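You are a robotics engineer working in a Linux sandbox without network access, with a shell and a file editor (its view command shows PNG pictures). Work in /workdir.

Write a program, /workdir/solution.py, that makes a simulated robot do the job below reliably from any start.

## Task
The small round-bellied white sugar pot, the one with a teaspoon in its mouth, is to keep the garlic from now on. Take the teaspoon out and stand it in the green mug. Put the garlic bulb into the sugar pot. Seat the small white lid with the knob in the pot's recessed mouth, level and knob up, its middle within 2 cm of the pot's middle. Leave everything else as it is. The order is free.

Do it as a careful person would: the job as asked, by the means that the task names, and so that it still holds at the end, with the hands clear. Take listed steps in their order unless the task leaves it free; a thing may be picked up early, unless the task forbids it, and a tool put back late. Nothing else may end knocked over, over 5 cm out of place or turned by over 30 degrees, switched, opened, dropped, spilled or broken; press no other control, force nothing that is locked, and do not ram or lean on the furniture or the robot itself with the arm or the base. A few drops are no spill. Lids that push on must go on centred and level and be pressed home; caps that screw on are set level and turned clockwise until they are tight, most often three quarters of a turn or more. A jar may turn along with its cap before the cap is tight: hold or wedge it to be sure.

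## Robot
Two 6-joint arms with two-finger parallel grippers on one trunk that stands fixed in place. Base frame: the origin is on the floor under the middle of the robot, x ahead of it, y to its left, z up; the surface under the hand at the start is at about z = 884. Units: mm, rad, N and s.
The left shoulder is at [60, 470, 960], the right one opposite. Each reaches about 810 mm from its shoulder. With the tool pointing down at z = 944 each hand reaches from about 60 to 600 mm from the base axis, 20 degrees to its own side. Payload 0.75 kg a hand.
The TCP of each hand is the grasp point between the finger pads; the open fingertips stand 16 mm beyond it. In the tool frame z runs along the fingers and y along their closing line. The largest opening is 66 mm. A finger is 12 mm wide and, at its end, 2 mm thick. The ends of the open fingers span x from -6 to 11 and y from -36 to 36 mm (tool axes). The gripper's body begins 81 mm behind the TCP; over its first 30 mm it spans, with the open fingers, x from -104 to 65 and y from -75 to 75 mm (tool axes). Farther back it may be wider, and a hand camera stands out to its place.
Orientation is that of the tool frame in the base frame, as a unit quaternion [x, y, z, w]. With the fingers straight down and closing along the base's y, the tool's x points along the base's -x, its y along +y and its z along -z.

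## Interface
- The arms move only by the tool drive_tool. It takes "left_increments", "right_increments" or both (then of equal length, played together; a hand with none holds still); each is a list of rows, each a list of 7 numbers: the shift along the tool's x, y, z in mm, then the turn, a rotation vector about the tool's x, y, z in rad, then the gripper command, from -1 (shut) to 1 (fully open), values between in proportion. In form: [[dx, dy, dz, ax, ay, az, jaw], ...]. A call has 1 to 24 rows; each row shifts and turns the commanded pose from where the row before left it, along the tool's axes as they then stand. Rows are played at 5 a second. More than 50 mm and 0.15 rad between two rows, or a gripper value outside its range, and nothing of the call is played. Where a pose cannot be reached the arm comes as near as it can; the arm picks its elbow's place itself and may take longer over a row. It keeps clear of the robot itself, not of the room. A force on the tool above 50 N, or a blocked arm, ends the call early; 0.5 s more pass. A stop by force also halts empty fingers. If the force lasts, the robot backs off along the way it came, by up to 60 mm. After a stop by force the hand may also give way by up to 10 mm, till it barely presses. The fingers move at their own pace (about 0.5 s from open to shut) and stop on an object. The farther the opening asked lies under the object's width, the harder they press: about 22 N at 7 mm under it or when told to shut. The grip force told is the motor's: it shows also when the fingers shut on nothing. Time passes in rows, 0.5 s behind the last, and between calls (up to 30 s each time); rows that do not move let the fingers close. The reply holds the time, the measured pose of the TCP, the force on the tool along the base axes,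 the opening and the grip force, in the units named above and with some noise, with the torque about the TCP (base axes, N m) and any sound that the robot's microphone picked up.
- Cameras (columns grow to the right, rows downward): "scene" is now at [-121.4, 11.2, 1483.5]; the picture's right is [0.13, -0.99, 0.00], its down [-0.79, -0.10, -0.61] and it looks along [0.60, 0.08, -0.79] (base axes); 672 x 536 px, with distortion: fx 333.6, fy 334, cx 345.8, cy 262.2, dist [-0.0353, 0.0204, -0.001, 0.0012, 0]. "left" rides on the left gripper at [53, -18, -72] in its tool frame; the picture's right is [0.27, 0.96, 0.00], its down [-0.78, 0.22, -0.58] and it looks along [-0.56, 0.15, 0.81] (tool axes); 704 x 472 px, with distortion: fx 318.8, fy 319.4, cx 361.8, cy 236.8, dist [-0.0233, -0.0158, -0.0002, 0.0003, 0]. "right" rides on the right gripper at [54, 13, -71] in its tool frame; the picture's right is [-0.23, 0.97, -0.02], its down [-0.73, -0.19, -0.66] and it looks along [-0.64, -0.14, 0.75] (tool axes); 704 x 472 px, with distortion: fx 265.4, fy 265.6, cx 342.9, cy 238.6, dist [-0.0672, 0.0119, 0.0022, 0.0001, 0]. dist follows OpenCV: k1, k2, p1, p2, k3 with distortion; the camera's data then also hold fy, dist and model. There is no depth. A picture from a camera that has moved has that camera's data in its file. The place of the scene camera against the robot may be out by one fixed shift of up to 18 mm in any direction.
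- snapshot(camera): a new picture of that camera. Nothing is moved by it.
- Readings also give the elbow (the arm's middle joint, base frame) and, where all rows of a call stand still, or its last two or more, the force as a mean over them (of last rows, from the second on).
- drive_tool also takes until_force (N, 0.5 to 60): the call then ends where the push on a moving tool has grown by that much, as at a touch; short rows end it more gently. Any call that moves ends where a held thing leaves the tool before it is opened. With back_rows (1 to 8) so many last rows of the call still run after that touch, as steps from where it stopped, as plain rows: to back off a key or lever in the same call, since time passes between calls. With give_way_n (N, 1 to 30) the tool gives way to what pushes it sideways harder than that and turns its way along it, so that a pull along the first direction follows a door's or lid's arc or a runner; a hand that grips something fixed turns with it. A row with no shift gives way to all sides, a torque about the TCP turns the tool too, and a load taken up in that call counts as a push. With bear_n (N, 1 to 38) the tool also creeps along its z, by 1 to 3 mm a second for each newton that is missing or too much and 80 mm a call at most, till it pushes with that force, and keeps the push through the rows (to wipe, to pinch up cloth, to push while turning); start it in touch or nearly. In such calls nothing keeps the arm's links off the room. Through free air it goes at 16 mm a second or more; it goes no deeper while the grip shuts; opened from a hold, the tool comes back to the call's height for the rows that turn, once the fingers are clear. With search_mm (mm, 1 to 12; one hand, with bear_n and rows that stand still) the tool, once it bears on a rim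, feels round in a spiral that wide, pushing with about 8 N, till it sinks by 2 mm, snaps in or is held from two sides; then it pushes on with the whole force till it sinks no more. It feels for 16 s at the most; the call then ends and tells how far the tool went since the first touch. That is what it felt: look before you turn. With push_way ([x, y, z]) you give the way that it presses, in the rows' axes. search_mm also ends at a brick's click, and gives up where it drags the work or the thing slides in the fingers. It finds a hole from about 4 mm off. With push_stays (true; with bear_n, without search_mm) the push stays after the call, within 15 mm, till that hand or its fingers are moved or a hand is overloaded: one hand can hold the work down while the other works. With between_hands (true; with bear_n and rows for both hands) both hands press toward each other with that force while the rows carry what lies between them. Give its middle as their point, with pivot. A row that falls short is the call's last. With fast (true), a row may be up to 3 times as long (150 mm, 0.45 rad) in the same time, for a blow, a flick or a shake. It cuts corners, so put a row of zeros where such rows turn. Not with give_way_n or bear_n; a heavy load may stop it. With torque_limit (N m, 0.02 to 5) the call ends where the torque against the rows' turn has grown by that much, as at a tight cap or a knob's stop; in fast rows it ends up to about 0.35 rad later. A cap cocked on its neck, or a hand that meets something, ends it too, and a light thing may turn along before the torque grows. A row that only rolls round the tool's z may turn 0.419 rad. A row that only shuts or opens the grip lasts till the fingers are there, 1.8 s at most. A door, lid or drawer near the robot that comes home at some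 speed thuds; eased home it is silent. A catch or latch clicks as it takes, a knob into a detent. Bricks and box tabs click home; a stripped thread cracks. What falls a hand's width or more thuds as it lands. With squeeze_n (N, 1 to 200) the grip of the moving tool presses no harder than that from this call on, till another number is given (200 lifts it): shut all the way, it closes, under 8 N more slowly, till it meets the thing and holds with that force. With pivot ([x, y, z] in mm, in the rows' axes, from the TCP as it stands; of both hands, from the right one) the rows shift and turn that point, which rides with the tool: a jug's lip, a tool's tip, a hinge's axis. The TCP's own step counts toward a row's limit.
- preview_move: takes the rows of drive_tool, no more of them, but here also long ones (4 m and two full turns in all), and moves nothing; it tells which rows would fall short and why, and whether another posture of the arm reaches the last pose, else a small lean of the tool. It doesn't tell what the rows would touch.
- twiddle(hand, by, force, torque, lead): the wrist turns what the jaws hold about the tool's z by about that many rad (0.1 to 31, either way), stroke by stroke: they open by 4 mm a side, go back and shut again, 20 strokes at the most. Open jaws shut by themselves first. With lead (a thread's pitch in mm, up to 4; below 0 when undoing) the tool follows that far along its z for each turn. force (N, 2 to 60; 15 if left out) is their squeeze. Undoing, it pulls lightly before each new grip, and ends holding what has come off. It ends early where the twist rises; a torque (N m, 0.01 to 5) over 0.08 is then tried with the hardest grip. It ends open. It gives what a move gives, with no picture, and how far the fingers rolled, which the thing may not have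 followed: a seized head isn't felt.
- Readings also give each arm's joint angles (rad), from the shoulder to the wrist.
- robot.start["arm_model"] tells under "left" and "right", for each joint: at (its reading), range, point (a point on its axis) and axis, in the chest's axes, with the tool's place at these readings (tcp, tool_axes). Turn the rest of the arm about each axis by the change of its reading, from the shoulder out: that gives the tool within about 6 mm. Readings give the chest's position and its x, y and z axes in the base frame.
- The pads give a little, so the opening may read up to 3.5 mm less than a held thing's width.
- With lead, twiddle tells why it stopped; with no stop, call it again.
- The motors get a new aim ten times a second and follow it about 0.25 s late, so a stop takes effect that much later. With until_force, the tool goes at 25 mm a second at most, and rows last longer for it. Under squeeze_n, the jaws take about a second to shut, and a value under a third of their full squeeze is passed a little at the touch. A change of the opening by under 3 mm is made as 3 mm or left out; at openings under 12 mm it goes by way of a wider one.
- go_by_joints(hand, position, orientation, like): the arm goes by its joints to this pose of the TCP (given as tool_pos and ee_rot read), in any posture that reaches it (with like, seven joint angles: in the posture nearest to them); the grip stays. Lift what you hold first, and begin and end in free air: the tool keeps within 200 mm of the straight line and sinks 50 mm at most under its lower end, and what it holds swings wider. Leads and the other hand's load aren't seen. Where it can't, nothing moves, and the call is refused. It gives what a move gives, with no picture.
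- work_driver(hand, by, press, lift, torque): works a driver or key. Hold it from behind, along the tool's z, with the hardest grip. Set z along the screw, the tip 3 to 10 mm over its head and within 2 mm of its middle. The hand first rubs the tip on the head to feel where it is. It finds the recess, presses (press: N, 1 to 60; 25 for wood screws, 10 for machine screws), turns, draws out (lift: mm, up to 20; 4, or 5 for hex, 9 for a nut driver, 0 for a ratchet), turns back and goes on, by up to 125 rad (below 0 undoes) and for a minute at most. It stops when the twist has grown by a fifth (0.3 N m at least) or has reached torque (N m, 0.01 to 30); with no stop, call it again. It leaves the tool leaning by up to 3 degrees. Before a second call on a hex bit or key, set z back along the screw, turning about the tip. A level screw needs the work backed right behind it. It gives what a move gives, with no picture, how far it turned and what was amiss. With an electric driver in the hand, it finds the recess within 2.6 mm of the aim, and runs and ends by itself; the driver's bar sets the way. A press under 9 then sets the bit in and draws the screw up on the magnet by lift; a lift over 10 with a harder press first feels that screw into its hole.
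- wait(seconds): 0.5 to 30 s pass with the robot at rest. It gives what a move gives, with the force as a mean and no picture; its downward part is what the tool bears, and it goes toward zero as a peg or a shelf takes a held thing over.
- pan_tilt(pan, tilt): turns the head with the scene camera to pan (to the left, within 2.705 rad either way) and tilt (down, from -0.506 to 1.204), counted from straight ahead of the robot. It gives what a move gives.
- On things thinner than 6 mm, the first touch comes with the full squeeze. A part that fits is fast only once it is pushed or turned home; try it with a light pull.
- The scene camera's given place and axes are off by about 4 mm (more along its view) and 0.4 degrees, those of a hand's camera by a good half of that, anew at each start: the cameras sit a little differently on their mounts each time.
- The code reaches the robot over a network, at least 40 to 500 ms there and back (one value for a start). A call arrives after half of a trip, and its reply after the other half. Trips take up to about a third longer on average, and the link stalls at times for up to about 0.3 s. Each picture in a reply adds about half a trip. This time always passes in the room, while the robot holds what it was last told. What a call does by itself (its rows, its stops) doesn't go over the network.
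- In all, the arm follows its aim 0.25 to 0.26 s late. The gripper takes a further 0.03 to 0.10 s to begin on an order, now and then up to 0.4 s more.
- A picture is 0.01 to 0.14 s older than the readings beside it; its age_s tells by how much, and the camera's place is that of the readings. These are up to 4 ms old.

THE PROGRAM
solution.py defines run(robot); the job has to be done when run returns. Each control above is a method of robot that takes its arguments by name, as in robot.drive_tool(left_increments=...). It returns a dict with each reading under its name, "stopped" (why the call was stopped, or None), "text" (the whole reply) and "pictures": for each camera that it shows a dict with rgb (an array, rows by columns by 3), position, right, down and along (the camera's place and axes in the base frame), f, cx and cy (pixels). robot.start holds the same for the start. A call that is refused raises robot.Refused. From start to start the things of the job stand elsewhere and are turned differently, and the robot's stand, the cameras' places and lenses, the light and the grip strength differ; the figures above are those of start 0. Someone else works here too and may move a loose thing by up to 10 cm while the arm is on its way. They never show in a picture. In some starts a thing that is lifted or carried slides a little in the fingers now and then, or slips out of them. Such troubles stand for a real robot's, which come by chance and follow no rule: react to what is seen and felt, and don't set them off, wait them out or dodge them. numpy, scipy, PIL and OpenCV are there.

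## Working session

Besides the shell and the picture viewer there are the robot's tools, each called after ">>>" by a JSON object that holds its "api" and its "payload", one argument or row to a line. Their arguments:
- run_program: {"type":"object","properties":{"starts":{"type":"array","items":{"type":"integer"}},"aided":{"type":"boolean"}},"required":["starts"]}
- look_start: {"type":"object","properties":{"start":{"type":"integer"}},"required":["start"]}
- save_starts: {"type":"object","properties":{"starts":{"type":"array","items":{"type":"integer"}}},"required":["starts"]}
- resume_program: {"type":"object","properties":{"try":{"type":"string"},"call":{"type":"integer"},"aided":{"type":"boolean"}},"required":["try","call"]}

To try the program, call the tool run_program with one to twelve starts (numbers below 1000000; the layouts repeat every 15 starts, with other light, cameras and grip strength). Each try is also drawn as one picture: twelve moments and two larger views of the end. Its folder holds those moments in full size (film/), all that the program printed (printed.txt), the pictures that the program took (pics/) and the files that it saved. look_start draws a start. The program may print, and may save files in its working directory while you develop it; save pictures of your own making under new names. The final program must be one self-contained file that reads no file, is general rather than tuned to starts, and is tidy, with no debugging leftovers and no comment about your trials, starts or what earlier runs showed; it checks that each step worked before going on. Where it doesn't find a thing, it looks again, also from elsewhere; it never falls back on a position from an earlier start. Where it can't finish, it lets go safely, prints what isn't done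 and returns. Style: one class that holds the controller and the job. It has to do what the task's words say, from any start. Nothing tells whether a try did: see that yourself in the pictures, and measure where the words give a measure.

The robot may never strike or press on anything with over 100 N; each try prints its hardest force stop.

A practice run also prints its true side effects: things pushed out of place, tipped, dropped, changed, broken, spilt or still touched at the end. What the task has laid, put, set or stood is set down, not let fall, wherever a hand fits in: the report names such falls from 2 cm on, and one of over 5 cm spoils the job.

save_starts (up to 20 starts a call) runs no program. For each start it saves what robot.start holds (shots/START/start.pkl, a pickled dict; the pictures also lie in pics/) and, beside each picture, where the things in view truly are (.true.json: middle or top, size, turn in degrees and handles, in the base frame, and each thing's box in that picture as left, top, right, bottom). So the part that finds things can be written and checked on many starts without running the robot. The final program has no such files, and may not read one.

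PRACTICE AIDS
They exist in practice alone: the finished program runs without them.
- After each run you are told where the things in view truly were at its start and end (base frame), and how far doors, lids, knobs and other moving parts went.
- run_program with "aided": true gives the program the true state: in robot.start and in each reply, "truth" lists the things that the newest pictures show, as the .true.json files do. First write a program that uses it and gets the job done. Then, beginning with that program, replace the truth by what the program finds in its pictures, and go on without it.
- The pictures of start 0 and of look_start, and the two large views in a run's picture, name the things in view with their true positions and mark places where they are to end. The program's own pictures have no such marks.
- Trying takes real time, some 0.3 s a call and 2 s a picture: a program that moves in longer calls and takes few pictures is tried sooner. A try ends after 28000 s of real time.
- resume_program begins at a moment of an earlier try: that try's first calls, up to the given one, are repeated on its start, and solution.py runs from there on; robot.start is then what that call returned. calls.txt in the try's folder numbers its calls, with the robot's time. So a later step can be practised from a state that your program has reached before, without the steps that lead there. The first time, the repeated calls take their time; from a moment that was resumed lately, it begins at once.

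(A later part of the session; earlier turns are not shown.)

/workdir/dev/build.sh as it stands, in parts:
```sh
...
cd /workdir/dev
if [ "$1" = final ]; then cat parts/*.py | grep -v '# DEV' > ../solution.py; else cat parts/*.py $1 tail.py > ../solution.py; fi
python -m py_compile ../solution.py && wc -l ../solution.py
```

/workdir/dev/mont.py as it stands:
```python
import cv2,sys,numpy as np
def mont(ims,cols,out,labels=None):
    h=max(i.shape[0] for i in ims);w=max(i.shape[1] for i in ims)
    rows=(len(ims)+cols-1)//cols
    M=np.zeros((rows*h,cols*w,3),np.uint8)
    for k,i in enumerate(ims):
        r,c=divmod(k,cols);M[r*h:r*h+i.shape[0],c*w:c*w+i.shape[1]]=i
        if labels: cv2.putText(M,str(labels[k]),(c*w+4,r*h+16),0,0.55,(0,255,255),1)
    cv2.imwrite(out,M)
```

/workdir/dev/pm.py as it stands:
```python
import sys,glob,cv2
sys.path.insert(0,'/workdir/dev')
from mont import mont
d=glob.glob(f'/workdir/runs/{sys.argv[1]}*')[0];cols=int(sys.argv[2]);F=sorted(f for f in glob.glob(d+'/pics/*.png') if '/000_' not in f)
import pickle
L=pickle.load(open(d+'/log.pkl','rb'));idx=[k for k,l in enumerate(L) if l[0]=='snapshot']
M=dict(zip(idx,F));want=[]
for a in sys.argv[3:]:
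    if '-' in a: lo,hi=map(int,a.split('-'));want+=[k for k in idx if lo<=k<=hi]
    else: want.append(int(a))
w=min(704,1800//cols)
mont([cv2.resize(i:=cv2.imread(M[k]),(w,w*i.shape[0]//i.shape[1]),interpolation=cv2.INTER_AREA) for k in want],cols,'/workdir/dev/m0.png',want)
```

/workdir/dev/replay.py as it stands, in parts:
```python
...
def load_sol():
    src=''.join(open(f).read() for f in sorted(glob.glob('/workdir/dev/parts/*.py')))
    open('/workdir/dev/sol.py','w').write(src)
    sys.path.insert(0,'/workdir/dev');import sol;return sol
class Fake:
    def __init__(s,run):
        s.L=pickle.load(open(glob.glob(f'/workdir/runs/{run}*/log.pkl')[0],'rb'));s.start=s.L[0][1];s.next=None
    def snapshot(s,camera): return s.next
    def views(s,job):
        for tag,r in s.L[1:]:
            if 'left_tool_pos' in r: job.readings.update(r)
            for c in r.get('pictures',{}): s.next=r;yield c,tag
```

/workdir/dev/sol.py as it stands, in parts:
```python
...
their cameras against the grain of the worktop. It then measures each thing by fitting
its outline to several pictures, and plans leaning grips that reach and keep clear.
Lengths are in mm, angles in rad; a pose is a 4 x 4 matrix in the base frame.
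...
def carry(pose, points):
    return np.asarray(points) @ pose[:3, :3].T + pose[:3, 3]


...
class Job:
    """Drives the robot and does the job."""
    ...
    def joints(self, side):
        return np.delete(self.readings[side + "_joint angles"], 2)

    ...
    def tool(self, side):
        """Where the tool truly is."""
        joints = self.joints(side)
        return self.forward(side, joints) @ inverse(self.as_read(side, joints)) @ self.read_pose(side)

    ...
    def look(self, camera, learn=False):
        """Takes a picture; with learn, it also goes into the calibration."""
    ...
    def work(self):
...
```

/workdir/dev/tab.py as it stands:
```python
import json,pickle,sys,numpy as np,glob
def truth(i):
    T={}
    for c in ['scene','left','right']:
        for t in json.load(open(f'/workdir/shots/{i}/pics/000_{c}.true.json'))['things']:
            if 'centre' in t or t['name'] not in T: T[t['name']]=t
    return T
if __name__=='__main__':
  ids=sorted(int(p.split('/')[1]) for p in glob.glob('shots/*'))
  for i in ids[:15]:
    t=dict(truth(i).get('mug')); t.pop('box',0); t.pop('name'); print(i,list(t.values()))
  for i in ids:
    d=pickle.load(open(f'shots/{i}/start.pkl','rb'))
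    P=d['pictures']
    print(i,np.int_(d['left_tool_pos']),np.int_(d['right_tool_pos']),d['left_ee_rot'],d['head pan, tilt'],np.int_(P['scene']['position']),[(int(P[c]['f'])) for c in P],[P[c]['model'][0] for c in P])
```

```bash
cd /workdir; for d in $(ls -d runs/* | tail -2); do echo $d; grep -v 'measure\|scene' $d/out.txt | cut -c1-190; done
```

```text
runs/012_start0
[2 left] [4 left] [6 right] [8 right] worktop 881.477518326708 2
[14 left] [16 left] [18 left] [20 left] [22 left] [24 left] [26 left] [28 left] [30 left] [34 right] [36 right] [38 right] [40 right] [42 right] [44 right] [46 right] [48 right] worktop 884.
  spoon [-0.57 -0.01 61.56] -72.85860583371569 1.8847782630997139 0.6640077454230688
  spoon [-0.53 -0.07 61.51] -72.8229277754636 1.5487477186287415 0.6056843782751558
  spoon [-0.3  -0.08 61.21] -72.92110216884963 1.1471831757796556 0.5721368134476756
near [-1.22  1.47  0.46  0.    0.01 -0.  ]
settle 0.3030174235268462 [ 0.13 -0.04 -0.25  0.   -0.    0.  ] lean 35.00000000000003
[60 left] gap 8.0 22.6
[62 left] [64 left] gap 8.0
settle 0.9008337559316583 lean 45.05591306973102
[70 left] [72 right] near [-1.56 -0.81  8.99 -0.    0.   -0.  ]
[82 right] settle 1.1452709547460564 [-1.04  0.15 -0.94 -0.   -0.01  0.  ]
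[91 right] gap 8.0
[106 left] gap 54.5 21.5
[109 left] [113 left] [115 right] [120 right] 1 grip z 68.77807492089835 [ 0.71  0.84 -0.77] [-3.6, 6.6, -0.4] 53.0 [[392.0, 26.0, 961.0], [390.0, 26.0, 916.0]]
[122 right] 2 grip z 66.82068238047714 [-0.96 -0.69 -0.2 ] [-2.8, 2.7, 1.7] 53.0 [[390.0, 24.0, 959.0], [390.0, 26.0, 916.0]]
[124 right] 3 grip z 65.17665986211091 [-0.09 -0.36  0.65] [1.5, -3.9, 6.6] 53.0 [[391.0, 25.0, 957.0], [390.0, 26.0, 916.0]]
[126 right] 4 grip z 61.82194898929174 [ 0.41  0.66 -0.23] [3.4, -4.5, 7.5] 53.0 [[391.0, 26.0, 954.0], [391.0, 26.0, 916.0]]
[128 right] 5 grip z 61.823225064605936 [0.76 0.38 2.25] [2.9, -3.1, 7.8] 53.0 [[392.0, 25.0, 954.0], [391.0, 26.0, 916.0]]
[130 right] 6 grip z 61.86451942398048 [ 1.53 -0.8   4.73] [4.8, -5.1, 12.2] 53.0 [[392.0, 24.0, 954.0], [392.0, 25.0, 916.0]]
61.72502117828674
[132 right] 55.5
near [-1.64 -1.88  1.45 -0.01  0.   -0.  ]
settle 0.3743553872567135 [ 0.21 -0.12  0.09  0.01 -0.02  0.  ] lean 30.0
[148 right] gap 18.5 20.8
[150 right] [152 right] gap 18.5
Traceback (most recent call last):
  File "solution.py", line 1055, in run
    with contextlib.redirect_stdout(out): _run(spy)
                                          ~~~~^^^^^
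  File "solution.py", line 996, in run
    Job(robot).work()
    ~~~~~~~~~~~~~~~^^
  File "solution.py", line 1033, in work
    self.park('left');self.transfer('lid','right');self.park('right')
                      ~~~~~~~~~~~~~^^^^^^^^^^^^^^^
  File "solution.py", line 957, in transfer
    self.travel(side, shifted(goal, RISE[name] * Z), 20)
    ~~~~~~~~~~~^^^^^^^^^^^^^^^^^^^^^^^^^^^^^^^^^^^^^^^^^
  File "solution.py", line 724, in travel
    self.follow(side, max(routes, key=lambda route: route[0])[1], pace)
    ~~~~~~~~~~~^^^^^^^^^^^^^^^^^^^^^^^^^^^^^^^^^^^^^^^^^^^^^^^^^^^^^^^^
  File "solution.py", line 528, in follow
    self.drive(side, commands)
    ~~~~~~~~~~^^^^^^^^^^^^^^^^
  File "solution.py", line 507, in drive
    raise RuntimeError(f"the {side} arm stopped: {reply['stopped']}")
runs/012_start3
[2 left] [4 left] [6 right] [8 right] worktop 920.0274121899079 5
[14 left] [16 left] [18 left] [20 left] [22 left] [24 left] [26 left] [28 left] [30 left] [34 right] [36 right] [38 right] [40 right] [42 right] [44 right] [46 right] [48 right] worktop 917.
  spoon [-0.48 -0.07 62.97] -76.04860408969812 1.7660321765194833 0.6464428901672363
  spoon [-0.34 -0.13 62.88] -76.09678256572951 1.45512130174119 0.6803989878008443
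  spoon [-0.06 -0.25 62.61] -76.2537568218263 1.4071295404130757 0.6235368035021633
near [ 0.48 -0.05  4.17 -0.    0.    0.  ]
settle 1.4700169628983755 [-0.5   0.47 -1.1   0.02  0.01 -0.  ] lean 35.00000000000003
[64 left] gap 8.2 31.0
[66 left] [68 left] gap 8.2
settle 0.8909541795081416 lean 46.14838640196581
[72 left] [74 right] near [ 0.19  0.6   7.5  -0.    0.   -0.  ]
[76 right] settle 0.5405245629301468 [-0.03  0.59  0.34 -0.   -0.   -0.  ]
[83 right] gap 8.2
[102 left] gap 56.5 29.5
[105 left] [109 left] [111 right] [122 right] 1 grip z 78.49959764522907 [10.78 10.16  7.38] [-4.2, 38.7, 2.9] 56.5 [[497.0, -67.0, 1005.0], [488.0, -75.0, 950.0]]
78.21013110948638
[124 right] 60.8
near [-1.36 -1.18  2.29  0.    0.   -0.  ]
settle 1.3172428518107715 [ 0.29  0.57  1.09  0.   -0.01 -0.  ] lean 30.0
[146 right] gap 18.5 30.3
[148 right] [150 right] gap 18.5
settle 1.4971350853041339 lean 30.644792806054596
[153 right] [155 left] near [-0.37  0.69  9.01  0.   -0.   -0.  ]
[161 left] settle 2.189985909362349 [-0.89 -0.28  2.07 -0.   -0.01 -0.  ]
[170 left] gap 18.5
[172 left] [175 right] 
```

```bash
cd /workdir; cat > dev/lg.py <<'E'
import pickle,sys,glob,numpy as np
L=pickle.load(open(glob.glob(f'/workdir/runs/{sys.argv[1]}*/log.pkl')[0],'rb'));a,b=int(sys.argv[2]),int(sys.argv[3]);names=sys.argv[4:]
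for k,(n,kw,r) in enumerate(L):
    if not a<=k<=b: continue
    if n=='snapshot': print(k,kw['camera'],[(t['name'][-6:],t.get('centre'),t.get('tilt')) for t in r.get('truth',[]) if any(t['name'].endswith(x) for x in names)])
    elif n=='drive_tool':
        s=[x for x in kw if 'incr' in x][0].split('_')[0];R=np.array(kw[s+'_increments'])
        print(k,r['t'],s[0],len(R),R[:,:3].sum(0).round(1),r[s+'_tool_pos'],r[s+'_ft_force'],r[s+'_finger_gap'],r[s+'_gripper_force'],(r['stopped'] or '')[:70],r.get('sound',''))
E
python dev/lg.py 012_start3 106 130 bulb bowl; python dev/pm.py 012_start3 3 102-130
```

```text
106 178.1 l 18 [ 86.2 143.8  21.8] [472.8, -78.8, 1036.3] [-2.9, 4.5, 2.5] 56.5 29.4  
107 179.2 l 2 [-4.6 -4.1  6.1] [474.3, -77.5, 1029.1] [4.2, -7.7, 7.2] 56.5 29.0  
108 180.0 l 1 [-0.6 -1.1  0.1] [475.2, -77.0, 1028.9] [3.2, -6.4, 5.9] 56.5 28.5  
109 left [('c bulb', [487.0, -78.0, 1028.0], 1), ('r bowl', [485.0, -78.0, 950.0], 0)]
110 184.2 r 16 [-151.2  311.5  253.7] [444.9, -137.2, 1037.0] [4.9, -17.2, 9.3] 63.5 0.1  
111 right [('c bulb', [502.0, -64.0, 1025.0], 4), ('r bowl', [485.0, -78.0, 950.0], 0)]
112 186.0 l 4 [-4.2  2.2  0. ] [489.1, -64.1, 1014.6] [15.2, -12.4, 9.6] 56.5 29.0  
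113 187.5 l 4 [-24.8  14.2  17.2] [485.9, -67.4, 1006.4] [10.3, 2.8, 13.3] 56.5 28.4  
114 188.6 l 2 [-6.4  9.8  0.8] [482.4, -70.2, 1000.1] [11.0, 5.8, 11.7] 56.5 29.2  
115 189.7 l 2 [ 12.3   2.3 -14.6] [481.8, -71.5, 999.4] [12.6, 4.2, 4.9] 56.5 29.0  
116 190.6 l 1 [ 0.3  0.4 -0.7] [481.3, -71.8, 999.3] [15.4, -2.3, 5.8] 56.5 28.8  
117 191.5 l 1 [-0.   1.  -0.7] [480.8, -72.0, 999.4] [21.1, -10.9, 8.6] 56.5 28.8  
118 192.3 l 1 [ 0.6 -0.6 -0.3] [480.6, -72.3, 999.4] [14.4, -2.2, 6.3] 56.5 28.8  
119 193.2 l 1 [ 0.4 -0.1 -0.5] [480.2, -72.3, 999.2] [19.8, -10.5, 8.5] 56.5 28.7  
120 194.3 l 1 [ 0.3  0.6 -0.5] [479.4, -73.2, 999.2] [11.4, 1.7, 2.7] 56.5 28.8  
121 196.2 l 6 [-12.8  -0.3  14.2] [485.3, -67.2, 1005.6] [-4.2, 38.7, 2.9] 56.5 29.1  
122 right [('c bulb', [497.0, -67.0, 1005.0], 2), ('r bowl', [488.0, -75.0, 950.0], 0)]
123 197.5 l 1 [  8.2 -17.2   3. ] [485.1, -67.2, 1005.3] [-17.4, 43.6, -2.1] 56.5 28.6  
124 right [('c bulb', [497.0, -67.0, 1005.0], 2), ('r bowl', [488.0, -75.0, 950.0], 0)]
125 199.7 l 4 [0. 0. 0.] [485.8, -67.3, 1005.4] [4.6, 9.3, 11.0] 60.8 0.0  
126 left [('c bulb', [494.0, -70.0, 953.0], 8), ('r bowl', [488.0, -75.0, 950.0], 0)]
127 202.2 l 8 [ 22.2  -1.  -73. ] [467.4, -45.4, 1009.0] [35.6, -32.8, -2.6] 60.8 0.1  
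128 203.6 l 3 [0. 0. 0.] [466.9, -45.1, 1008.8] [36.4, -33.5, -0.6] 65.8 0.0  
129 left [('c bulb', [494.0, -70.0, 953.0], 8), ('r bowl', [488.0, -75.0, 950.0], 0)]
130 209.5 l 24 [ 349.  -275.7 -161.5] [398.5, 395.2, 1184.1] [12.6, -4.8, 10.8] 65.8 0.2  
```

View /workdir/dev/m0.png

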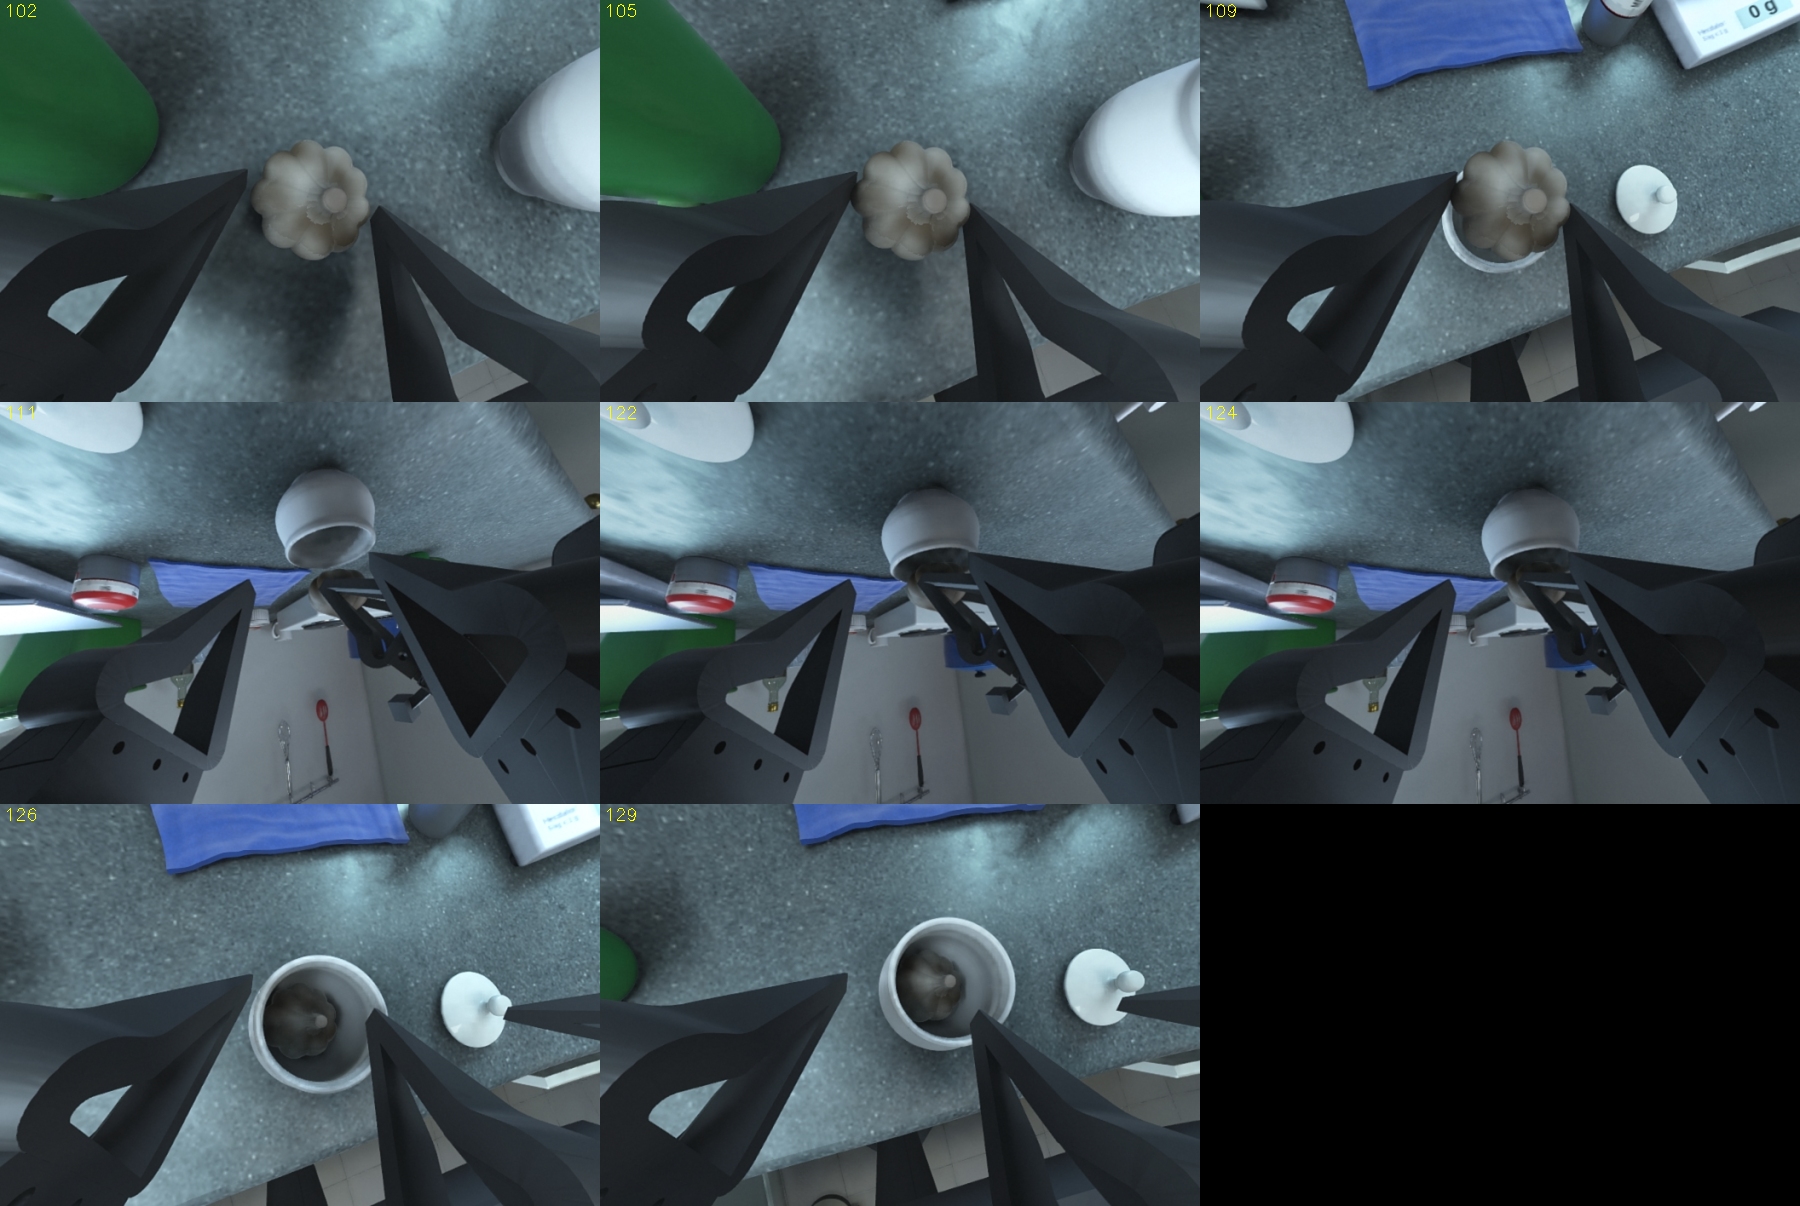

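```bash
cd /workdir/dev; cat > rp.py <<'E'
import pickle,glob,cv2,numpy as np,sys,importlib.util
from mont import mont
np.set_printoptions(precision=2,suppress=True,linewidth=170)
def module(path):
    sp=importlib.util.spec_from_file_location('m',path);m=importlib.util.module_from_spec(sp);sp.loader.exec_module(m);return m
def current():
    open('/workdir/dev/sol.py','w').write(''.join(open(f).read() for f in sorted(glob.glob('/workdir/dev/parts/*.py'))));return module('/workdir/dev/sol.py')
class End(BaseException): pass
class Replay:
    class Refused(Exception): pass
    def __init__(s,run,stop=10**9):
        s.dir=glob.glob(f'/workdir/runs/{run}*')[0];s.all=pickle.load(open(s.dir+'/log.pkl','rb'));s.start=s.all[0][2];s.log=s.all[:1];s.stop=stop
        s.files=dict(zip([k for k,l in enumerate(s.all) if l[0]=='snapshot'],sorted((f for f in glob.glob(s.dir+'/pics/*.png') if '/000_' not in f),key=lambda f:int(f.split('/')[-1].split('_')[0]))))
    def own(s): return module(s.dir+'/solution.py')
    def reply(s,k):
        r=s.all[k][2]
        for p in r.get('pictures',{}).values(): p['rgb']=cv2.imread(s.files[k])[:,:,::-1]
        return r
    def __getattr__(s,name):
        def call(**kw):
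            k=len(s.log)
            if k>=len(s.all) or k>s.stop or s.all[k][0]!=name: raise End(k)
            s.log.append(s.all[k]);return s.reply(k)
        return call
    def view(s,job,k,**kw):
        for l in s.all[1:k]:
            if 'left_tool_pos' in l[2]: job.readings.update(l[2])
        s.log=s.all[:k];s.stop=10**9;return job.look(s.all[k][1]['camera'],**kw)
def img(v): return np.uint8((np.exp(v.tone)-12).clip(0,255).round())[:,:,::-1].copy()
E
cat > st.py <<'E'
from rp import *
import io,contextlib
out=[]
for run in sys.argv[1:]:
    r=Replay(run);S=r.own();old=S.Job.settle;of=S.Job.follow;ctx={}
    def settle(self,side,goal,point,*a,**k):
        ctx['g']=(goal,point);out.append('settle %s'%(S.carry(goal,point)-S.carry(self.tool(side),point)));x=old(self,side,goal,point,*a,**k);ctx.clear();return x
    def follow(self,side,P,pace=30):
        q=self.joints(side);of(self,side,P,pace)
        if ctx: g,p=ctx['g'];out.append('  ask %s got %s miss %s'%((P[-1]-q)/S.DEG,(self.joints(side)-q)/S.DEG,(S.carry(g,p)-S.carry(self.tool(side),p)).round(1)))
    S.Job.settle=settle;S.Job.follow=follow
    try:
        with contextlib.redirect_stdout(io.StringIO()): S.Job(r).work()
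    except (End,RuntimeError) as e: print(repr(e)[:50])
print('\n'.join(out[:62]))
E
python st.py 012_start0 008
```

```text
RuntimeError('the right arm stopped: stopped in ro
settle [ 1.28 -1.49 -0.41]
  ask [ 0.02  0.    0.36  0.65 -1.03 -0.42] got [ 0.23  0.    0.   -0.23 -0.69  0.29] miss [-0.1 -0.2 -1.1]
  ask [ 0.01  0.    0.28  0.32 -0.45 -0.27] got [ 0.    0.06  0.    0.74 -0.29 -0.57] miss [-0.2  1.5 -0.7]
  ask [-0.01 -0.   -0.07 -0.58  0.37  0.2 ] got [0. 0. 0. 0. 0. 0.] miss [-0.3  1.5 -0.7]
  ask [-0.01 -0.   -0.07 -0.57  0.37  0.17] got [ 0.    0.11  0.   -0.8   0.17  0.4 ] miss [-0.2  0.   0.3]
settle [ 0.8  -1.24 -2.72]
  ask [ 0.01  0.    0.53  0.15 -0.76 -0.17] got [ 0.    0.06  0.11 -0.23 -0.57  0.  ] miss [-1.5 -0.2 -2.6]
  ask [ 0.01  0.    0.28  0.24 -0.   -0.13] got [ 0.11  0.11  0.23  0.8  -0.11 -0.63] miss [ 0.1  1.8 -0.4]
  ask [-0.   -0.   -0.05 -0.35  0.27  0.07] got [ 0.    0.    0.   -0.69  0.11  0.52] miss [-0.7 -0.5  0.2]
settle [ 1.85  0.85 -1.  ]
  ask [-0.01  0.    0.29 -0.45 -0.6   0.08] got [ 0.    0.    0.57 -0.17 -0.92  0.11] miss [1.  0.5 1.7]
  ask [-0.01 -0.   -0.25 -0.3   0.22  0.07] got [ 0.    0.    0.   -0.34 -0.11  0.  ] miss [ 0.4 -0.4  1.7]
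  ask [-0.   -0.   -0.24 -0.03  0.2   0.14] got [ 0.    0.    0.   -0.06  0.   -0.11] miss [ 0.1 -0.4  1.7]
  ask [-0.   -0.   -0.27  0.02  0.3   0.13] got [0.   0.   0.   0.   0.11 0.  ] miss [ 0.2 -0.5  1.8]
  ask [-0.   -0.   -0.27  0.03  0.25  0.12] got [ 0.    0.   -0.29  0.57  0.52 -0.23] miss [1.6 0.6 0.1]
  ask [-0.01  0.    0.09 -0.4  -0.32  0.13] got [-0.11  0.   -0.11 -0.29 -0.11 -0.17] miss [-0.3 -0.4 -0.8]
  ask [-0.    0.    0.15  0.09 -0.22  0.21] got [ 0.    0.    0.   -0.52 -0.29  0.8 ] miss [-1.4 -0.5 -1.2]
  ask [ 0.01  0.    0.12  0.33  0.04 -0.05] got [ 0.    0.    0.    0.52 -0.11  0.  ] miss [-0.7  0.7 -1.1]
settle [-0.66  0.67 -9.11]
  ask [ 0.    0.    1.57  0.09 -1.88 -0.14] got [ 0.11  0.06  1.2  -0.57 -1.43  0.4 ] miss [-0.5  0.4 -3.7]
  ask [-0.    0.    0.61  0.05 -0.7  -0.08] got [ 0.    0.    0.4  -0.11 -0.57  0.  ] miss [-0.6  0.1 -1.8]
  ask [ 0.    0.    0.28  0.13 -0.25 -0.09] got [ 0.11  0.    0.52 -0.11 -0.4   0.17] miss [0.3 0.1 0.8]
  ask [-0.   -0.   -0.13 -0.05  0.13 -0.05] got [ 0.    0.    0.    0.    0.   -0.06] miss [0.3 0.1 0.8]
  ask [-0.   -0.   -0.13 -0.05  0.13 -0.05] got [-0.11  0.    0.    0.97  0.   -1.2 ] miss [0.9 1.  1. ]
  ask [-0.01 -0.   -0.19 -0.42  0.24  0.22] got [ 0.    0.    0.   -0.69  0.11  0.69] miss [ 0.1 -0.7  0.9]
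  ask [ 0.    0.   -0.12  0.14  0.06  0.02] got [ 0.    0.    0.    0.69  0.   -0.4 ] miss [0.8 0.6 1. ]
  ask [-0.01 -0.   -0.16 -0.28  0.15  0.02] got [-0.11  0.    0.   -0.06  0.    0.  ] miss [0.6 0.1 1. ]
settle [ 2.29 -2.68  0.77]
  ask [ 0.03  0.    0.34  1.09 -1.45 -0.78] got [ 0.    0.11  0.    1.83 -0.86 -1.6 ] miss [ 1.   0.7 -1.1]
  ask [ 0.    0.    0.34 -0.08 -0.77 -0.18] got [ 0.    0.11  0.   -0.23 -0.92 -0.17] miss [-1.9  1.6 -1.9]
  ask [-0.    0.    0.16 -0.22  0.3   0.14] got [ 0.    0.    0.17  0.   -0.11  0.  ] miss [-1.   0.8 -0.9]
  ask [-0.    0.    0.05 -0.13  0.23  0.09] got [0.   0.   0.11 0.11 0.11 0.  ] miss [-0.4  0.5  0.1]
settle [-1.97 -1.45  2.22]
  ask [ 0.01 -0.   -0.33  0.59  0.48 -0.45] got [ 0.    0.    0.    0.23  0.23 -0.23] miss [-0.8 -1.2  2. ]
  ask [ 0.01 -0.   -0.27  0.34  0.25 -0.35] got [ 0.11  0.   -0.46  0.17  0.57 -0.17] miss [ 0.1 -0.2 -0.6]
settle [-1.25  1.94 -9.97]
  ask [ 0.01  0.    1.58  0.21 -1.61 -0.2 ] got [ 0.    0.11  1.32  0.29 -1.6  -0.4 ] miss [-0.4  0.9 -2.1]
  ask [ 0.    0.    0.27 -0.06 -0.14 -0.01] got [ 0.    0.    0.4   0.06 -0.29 -0.23] miss [0.  0.3 0. ]
settle [ 1.66  1.93 -1.41]
  ask [-0.03  0.    0.75 -0.91 -1.99  0.5 ] got [ 0.    0.06  0.34 -0.8  -2.12  0.52] miss [-1.6 -2.  -2.9]
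  ask [-0.01  0.    0.4  -0.08 -0.1   0.24] got [ 0.    0.    0.46 -0.52 -0.4   0.8 ] miss [-0.8 -0.3 -0.7]
  ask [ 0.    0.    0.06  0.22  0.06 -0.09] got [ 0.    0.    0.11  0.11  0.11 -0.11] miss [-0.3  0.  -0.2]
settle [-0.2   0.28 -2.84]
  ask [ 0.01  0.    0.45  0.13 -0.47 -0.14] got [ 0.11  0.06  0.    0.23 -0.46 -0.23] miss [-1.1  1.9 -2.4]
  ask [-0.01 -0.    0.19 -0.26  0.23  0.08] got [ 0.    0.    0.   -0.23  0.29  0.23] miss [-0.5  1.1 -1.7]
  ask [-0.    0.    0.17 -0.14  0.04  0.02] got [0.   0.11 0.17 0.   0.   0.  ] miss [-0.1  0.6  0.1]
settle [ 1.37 -2.13 -6.83]
  ask [ 0.    0.    1.16  0.24 -1.34 -0.15] got [ 0.    0.    0.57  0.06 -1.43  0.  ] miss [-1.4  0.  -5.5]
  ask [ 0.    0.    0.65  0.18 -0.19 -0.14] got [ 0.    0.11  0.69  0.63 -0.29 -0.74] miss [-0.1  0.9 -0.7]
settle [ 0.39 -0.56 -0.05]
settle [ 0.39 -0.56 -8.05]
  ask [ 0.    0.    1.44  0.15 -1.87 -0.14] got [ 0.    0.17  1.09  0.52 -1.49 -0.69] miss [-0.   0.4 -1.5]
  ask [-0.    0.    0.22 -0.08 -0.22  0.09] got [ 0.    0.    0.23  0.   -0.4   0.  ] miss [-0.1  0.7  0. ]
settle [ 2.32 -0.65 -1.1 ]
  ask [-0.02  0.    0.53 -0.85 -1.33  0.5 ] got [-0.34  0.17  0.   -0.29 -1.2   0.  ] miss [-1.6  1.1 -2.3]
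  ask [ 0.    0.    0.27  0.2   0.01 -0.01] got [ 0.    0.    0.57 -0.11 -0.46  0.23] miss [-0.5 -0.   1.2]
  ask [ 0.01 -0.   -0.33  0.35  0.62 -0.14] got [ 0.    0.    0.    0.17  0.4  -0.4 ] miss [ 0.7 -1.2  2.1]
  ask [ 0.   -0.   -0.31  0.14  0.16  0.08] got [ 0.    0.   -0.06  0.23  0.57  0.11] miss [ 1.7 -2.3  2.7]
  ask [ 0.   -0.   -0.27 -0.   -0.25  0.03] got [ 0.    0.   -0.34  0.11 -0.11  0.  ] miss [ 0.6 -0.7  0.9]
  ask [ 0.   -0.   -0.08 -0.04 -0.1  -0.02] got [ 0.    0.   -0.06  0.06 -0.29  0.06] miss [-0.   0.7 -0.7]
  ask [-0.    0.    0.1  -0.17 -0.04  0.01] got [ 0.    0.    0.   -0.17 -0.46  0.11] miss [-1.3  2.  -1.4]
  ask [ 0.   -0.    0.02  0.04  0.54 -0.1 ] got [ 0.    0.    0.   -0.29  0.97  0.  ] miss [-0.2 -1.2  0. ]
```

```bash
cd /workdir/dev; python - <<'E'
from tab import truth
import numpy as np,pickle
def seg(p,a,b):
    t=np.clip((p-a)@(b-a)/((b-a)@(b-a)),0,1);return np.linalg.norm(p-a-t*(b-a))
R={}
for i in range(60):
    T=truth(i);c=lambda n:np.array(T[n].get('centre',T[n].get('top'))[:2])
    for n in T:
        if n in('sugar bowl','teaspoon'): continue
        for m in('sugar bowl lid','garlic bulb'):
            if n!=m and m in T: R.setdefault((n,m),[]).append(round(seg(c(n),c(m),c('sugar bowl'))))
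for k,v in R.items():
    if min(v)<220: print(k,len(v),sorted(v)[:12])
L=pickle.load(open('../runs/012_start3/log.pkl','rb'))
for k in (161,170,172,175): print([(t['name'],t['centre'],t['tilt'],t['foot_top_z']) for t in L[k][2]['truth'] if 'sugar' in t['name'] or 'garlic' in t['name']])
E
```

```text
('garlic bulb', 'sugar bowl lid') 60 [118, 118, 118, 118, 139, 139, 139, 139, 151, 151, 152, 152]
('sugar bowl lid', 'garlic bulb') 60 [131, 131, 131, 131, 152, 152, 152, 152, 158, 158, 158, 159]
('mug', 'sugar bowl lid') 60 [142, 142, 142, 142, 173, 173, 173, 173, 175, 176, 183, 183]
('mug', 'garlic bulb') 60 [74, 74, 74, 74, 88, 88, 88, 88, 105, 105, 112, 112]
('dial', 'sugar bowl lid') 39 [98, 98, 99, 99, 100, 100, 100, 100, 109, 109, 109, 109]
('kitchen timer', 'sugar bowl lid') 35 [98, 98, 99, 99, 100, 100, 100, 100, 109, 109, 109, 109]
[('garlic bulb', [494.0, -70.0, 953.0], 8, [922.0, 983.0]), ('sugar bowl', [488.0, -75.0, 950.0], 0, [917.0, 982.0]), ('sugar bowl lid', [484.0, -77.0, 1004.0], 0, [986.0, 1022.0])]
[('garlic bulb', [490.0, -72.0, 954.0], 9, [922.0, 985.0]), ('sugar bowl', [486.0, -76.0, 951.0], 3, [916.0, 986.0]), ('sugar bowl lid', [483.0, -78.0, 999.0], 4, [977.0, 1020.0])]
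[('garlic bulb', [492.0, -72.0, 951.0], 1, [925.0, 977.0]), ('sugar bowl', [487.0, -76.0, 950.0], 0, [917.0, 982.0]), ('sugar bowl lid', [486.0, -77.0, 994.0], 2, [975.0, 1014.0])]
[('garlic bulb', [492.0, -72.0, 951.0], 1, [925.0, 977.0]), ('sugar bowl', [487.0, -76.0, 950.0], 0, [917.0, 982.0]), ('sugar bowl lid', [486.0, -77.0, 994.0], 2, [975.0, 1014.0])]
```

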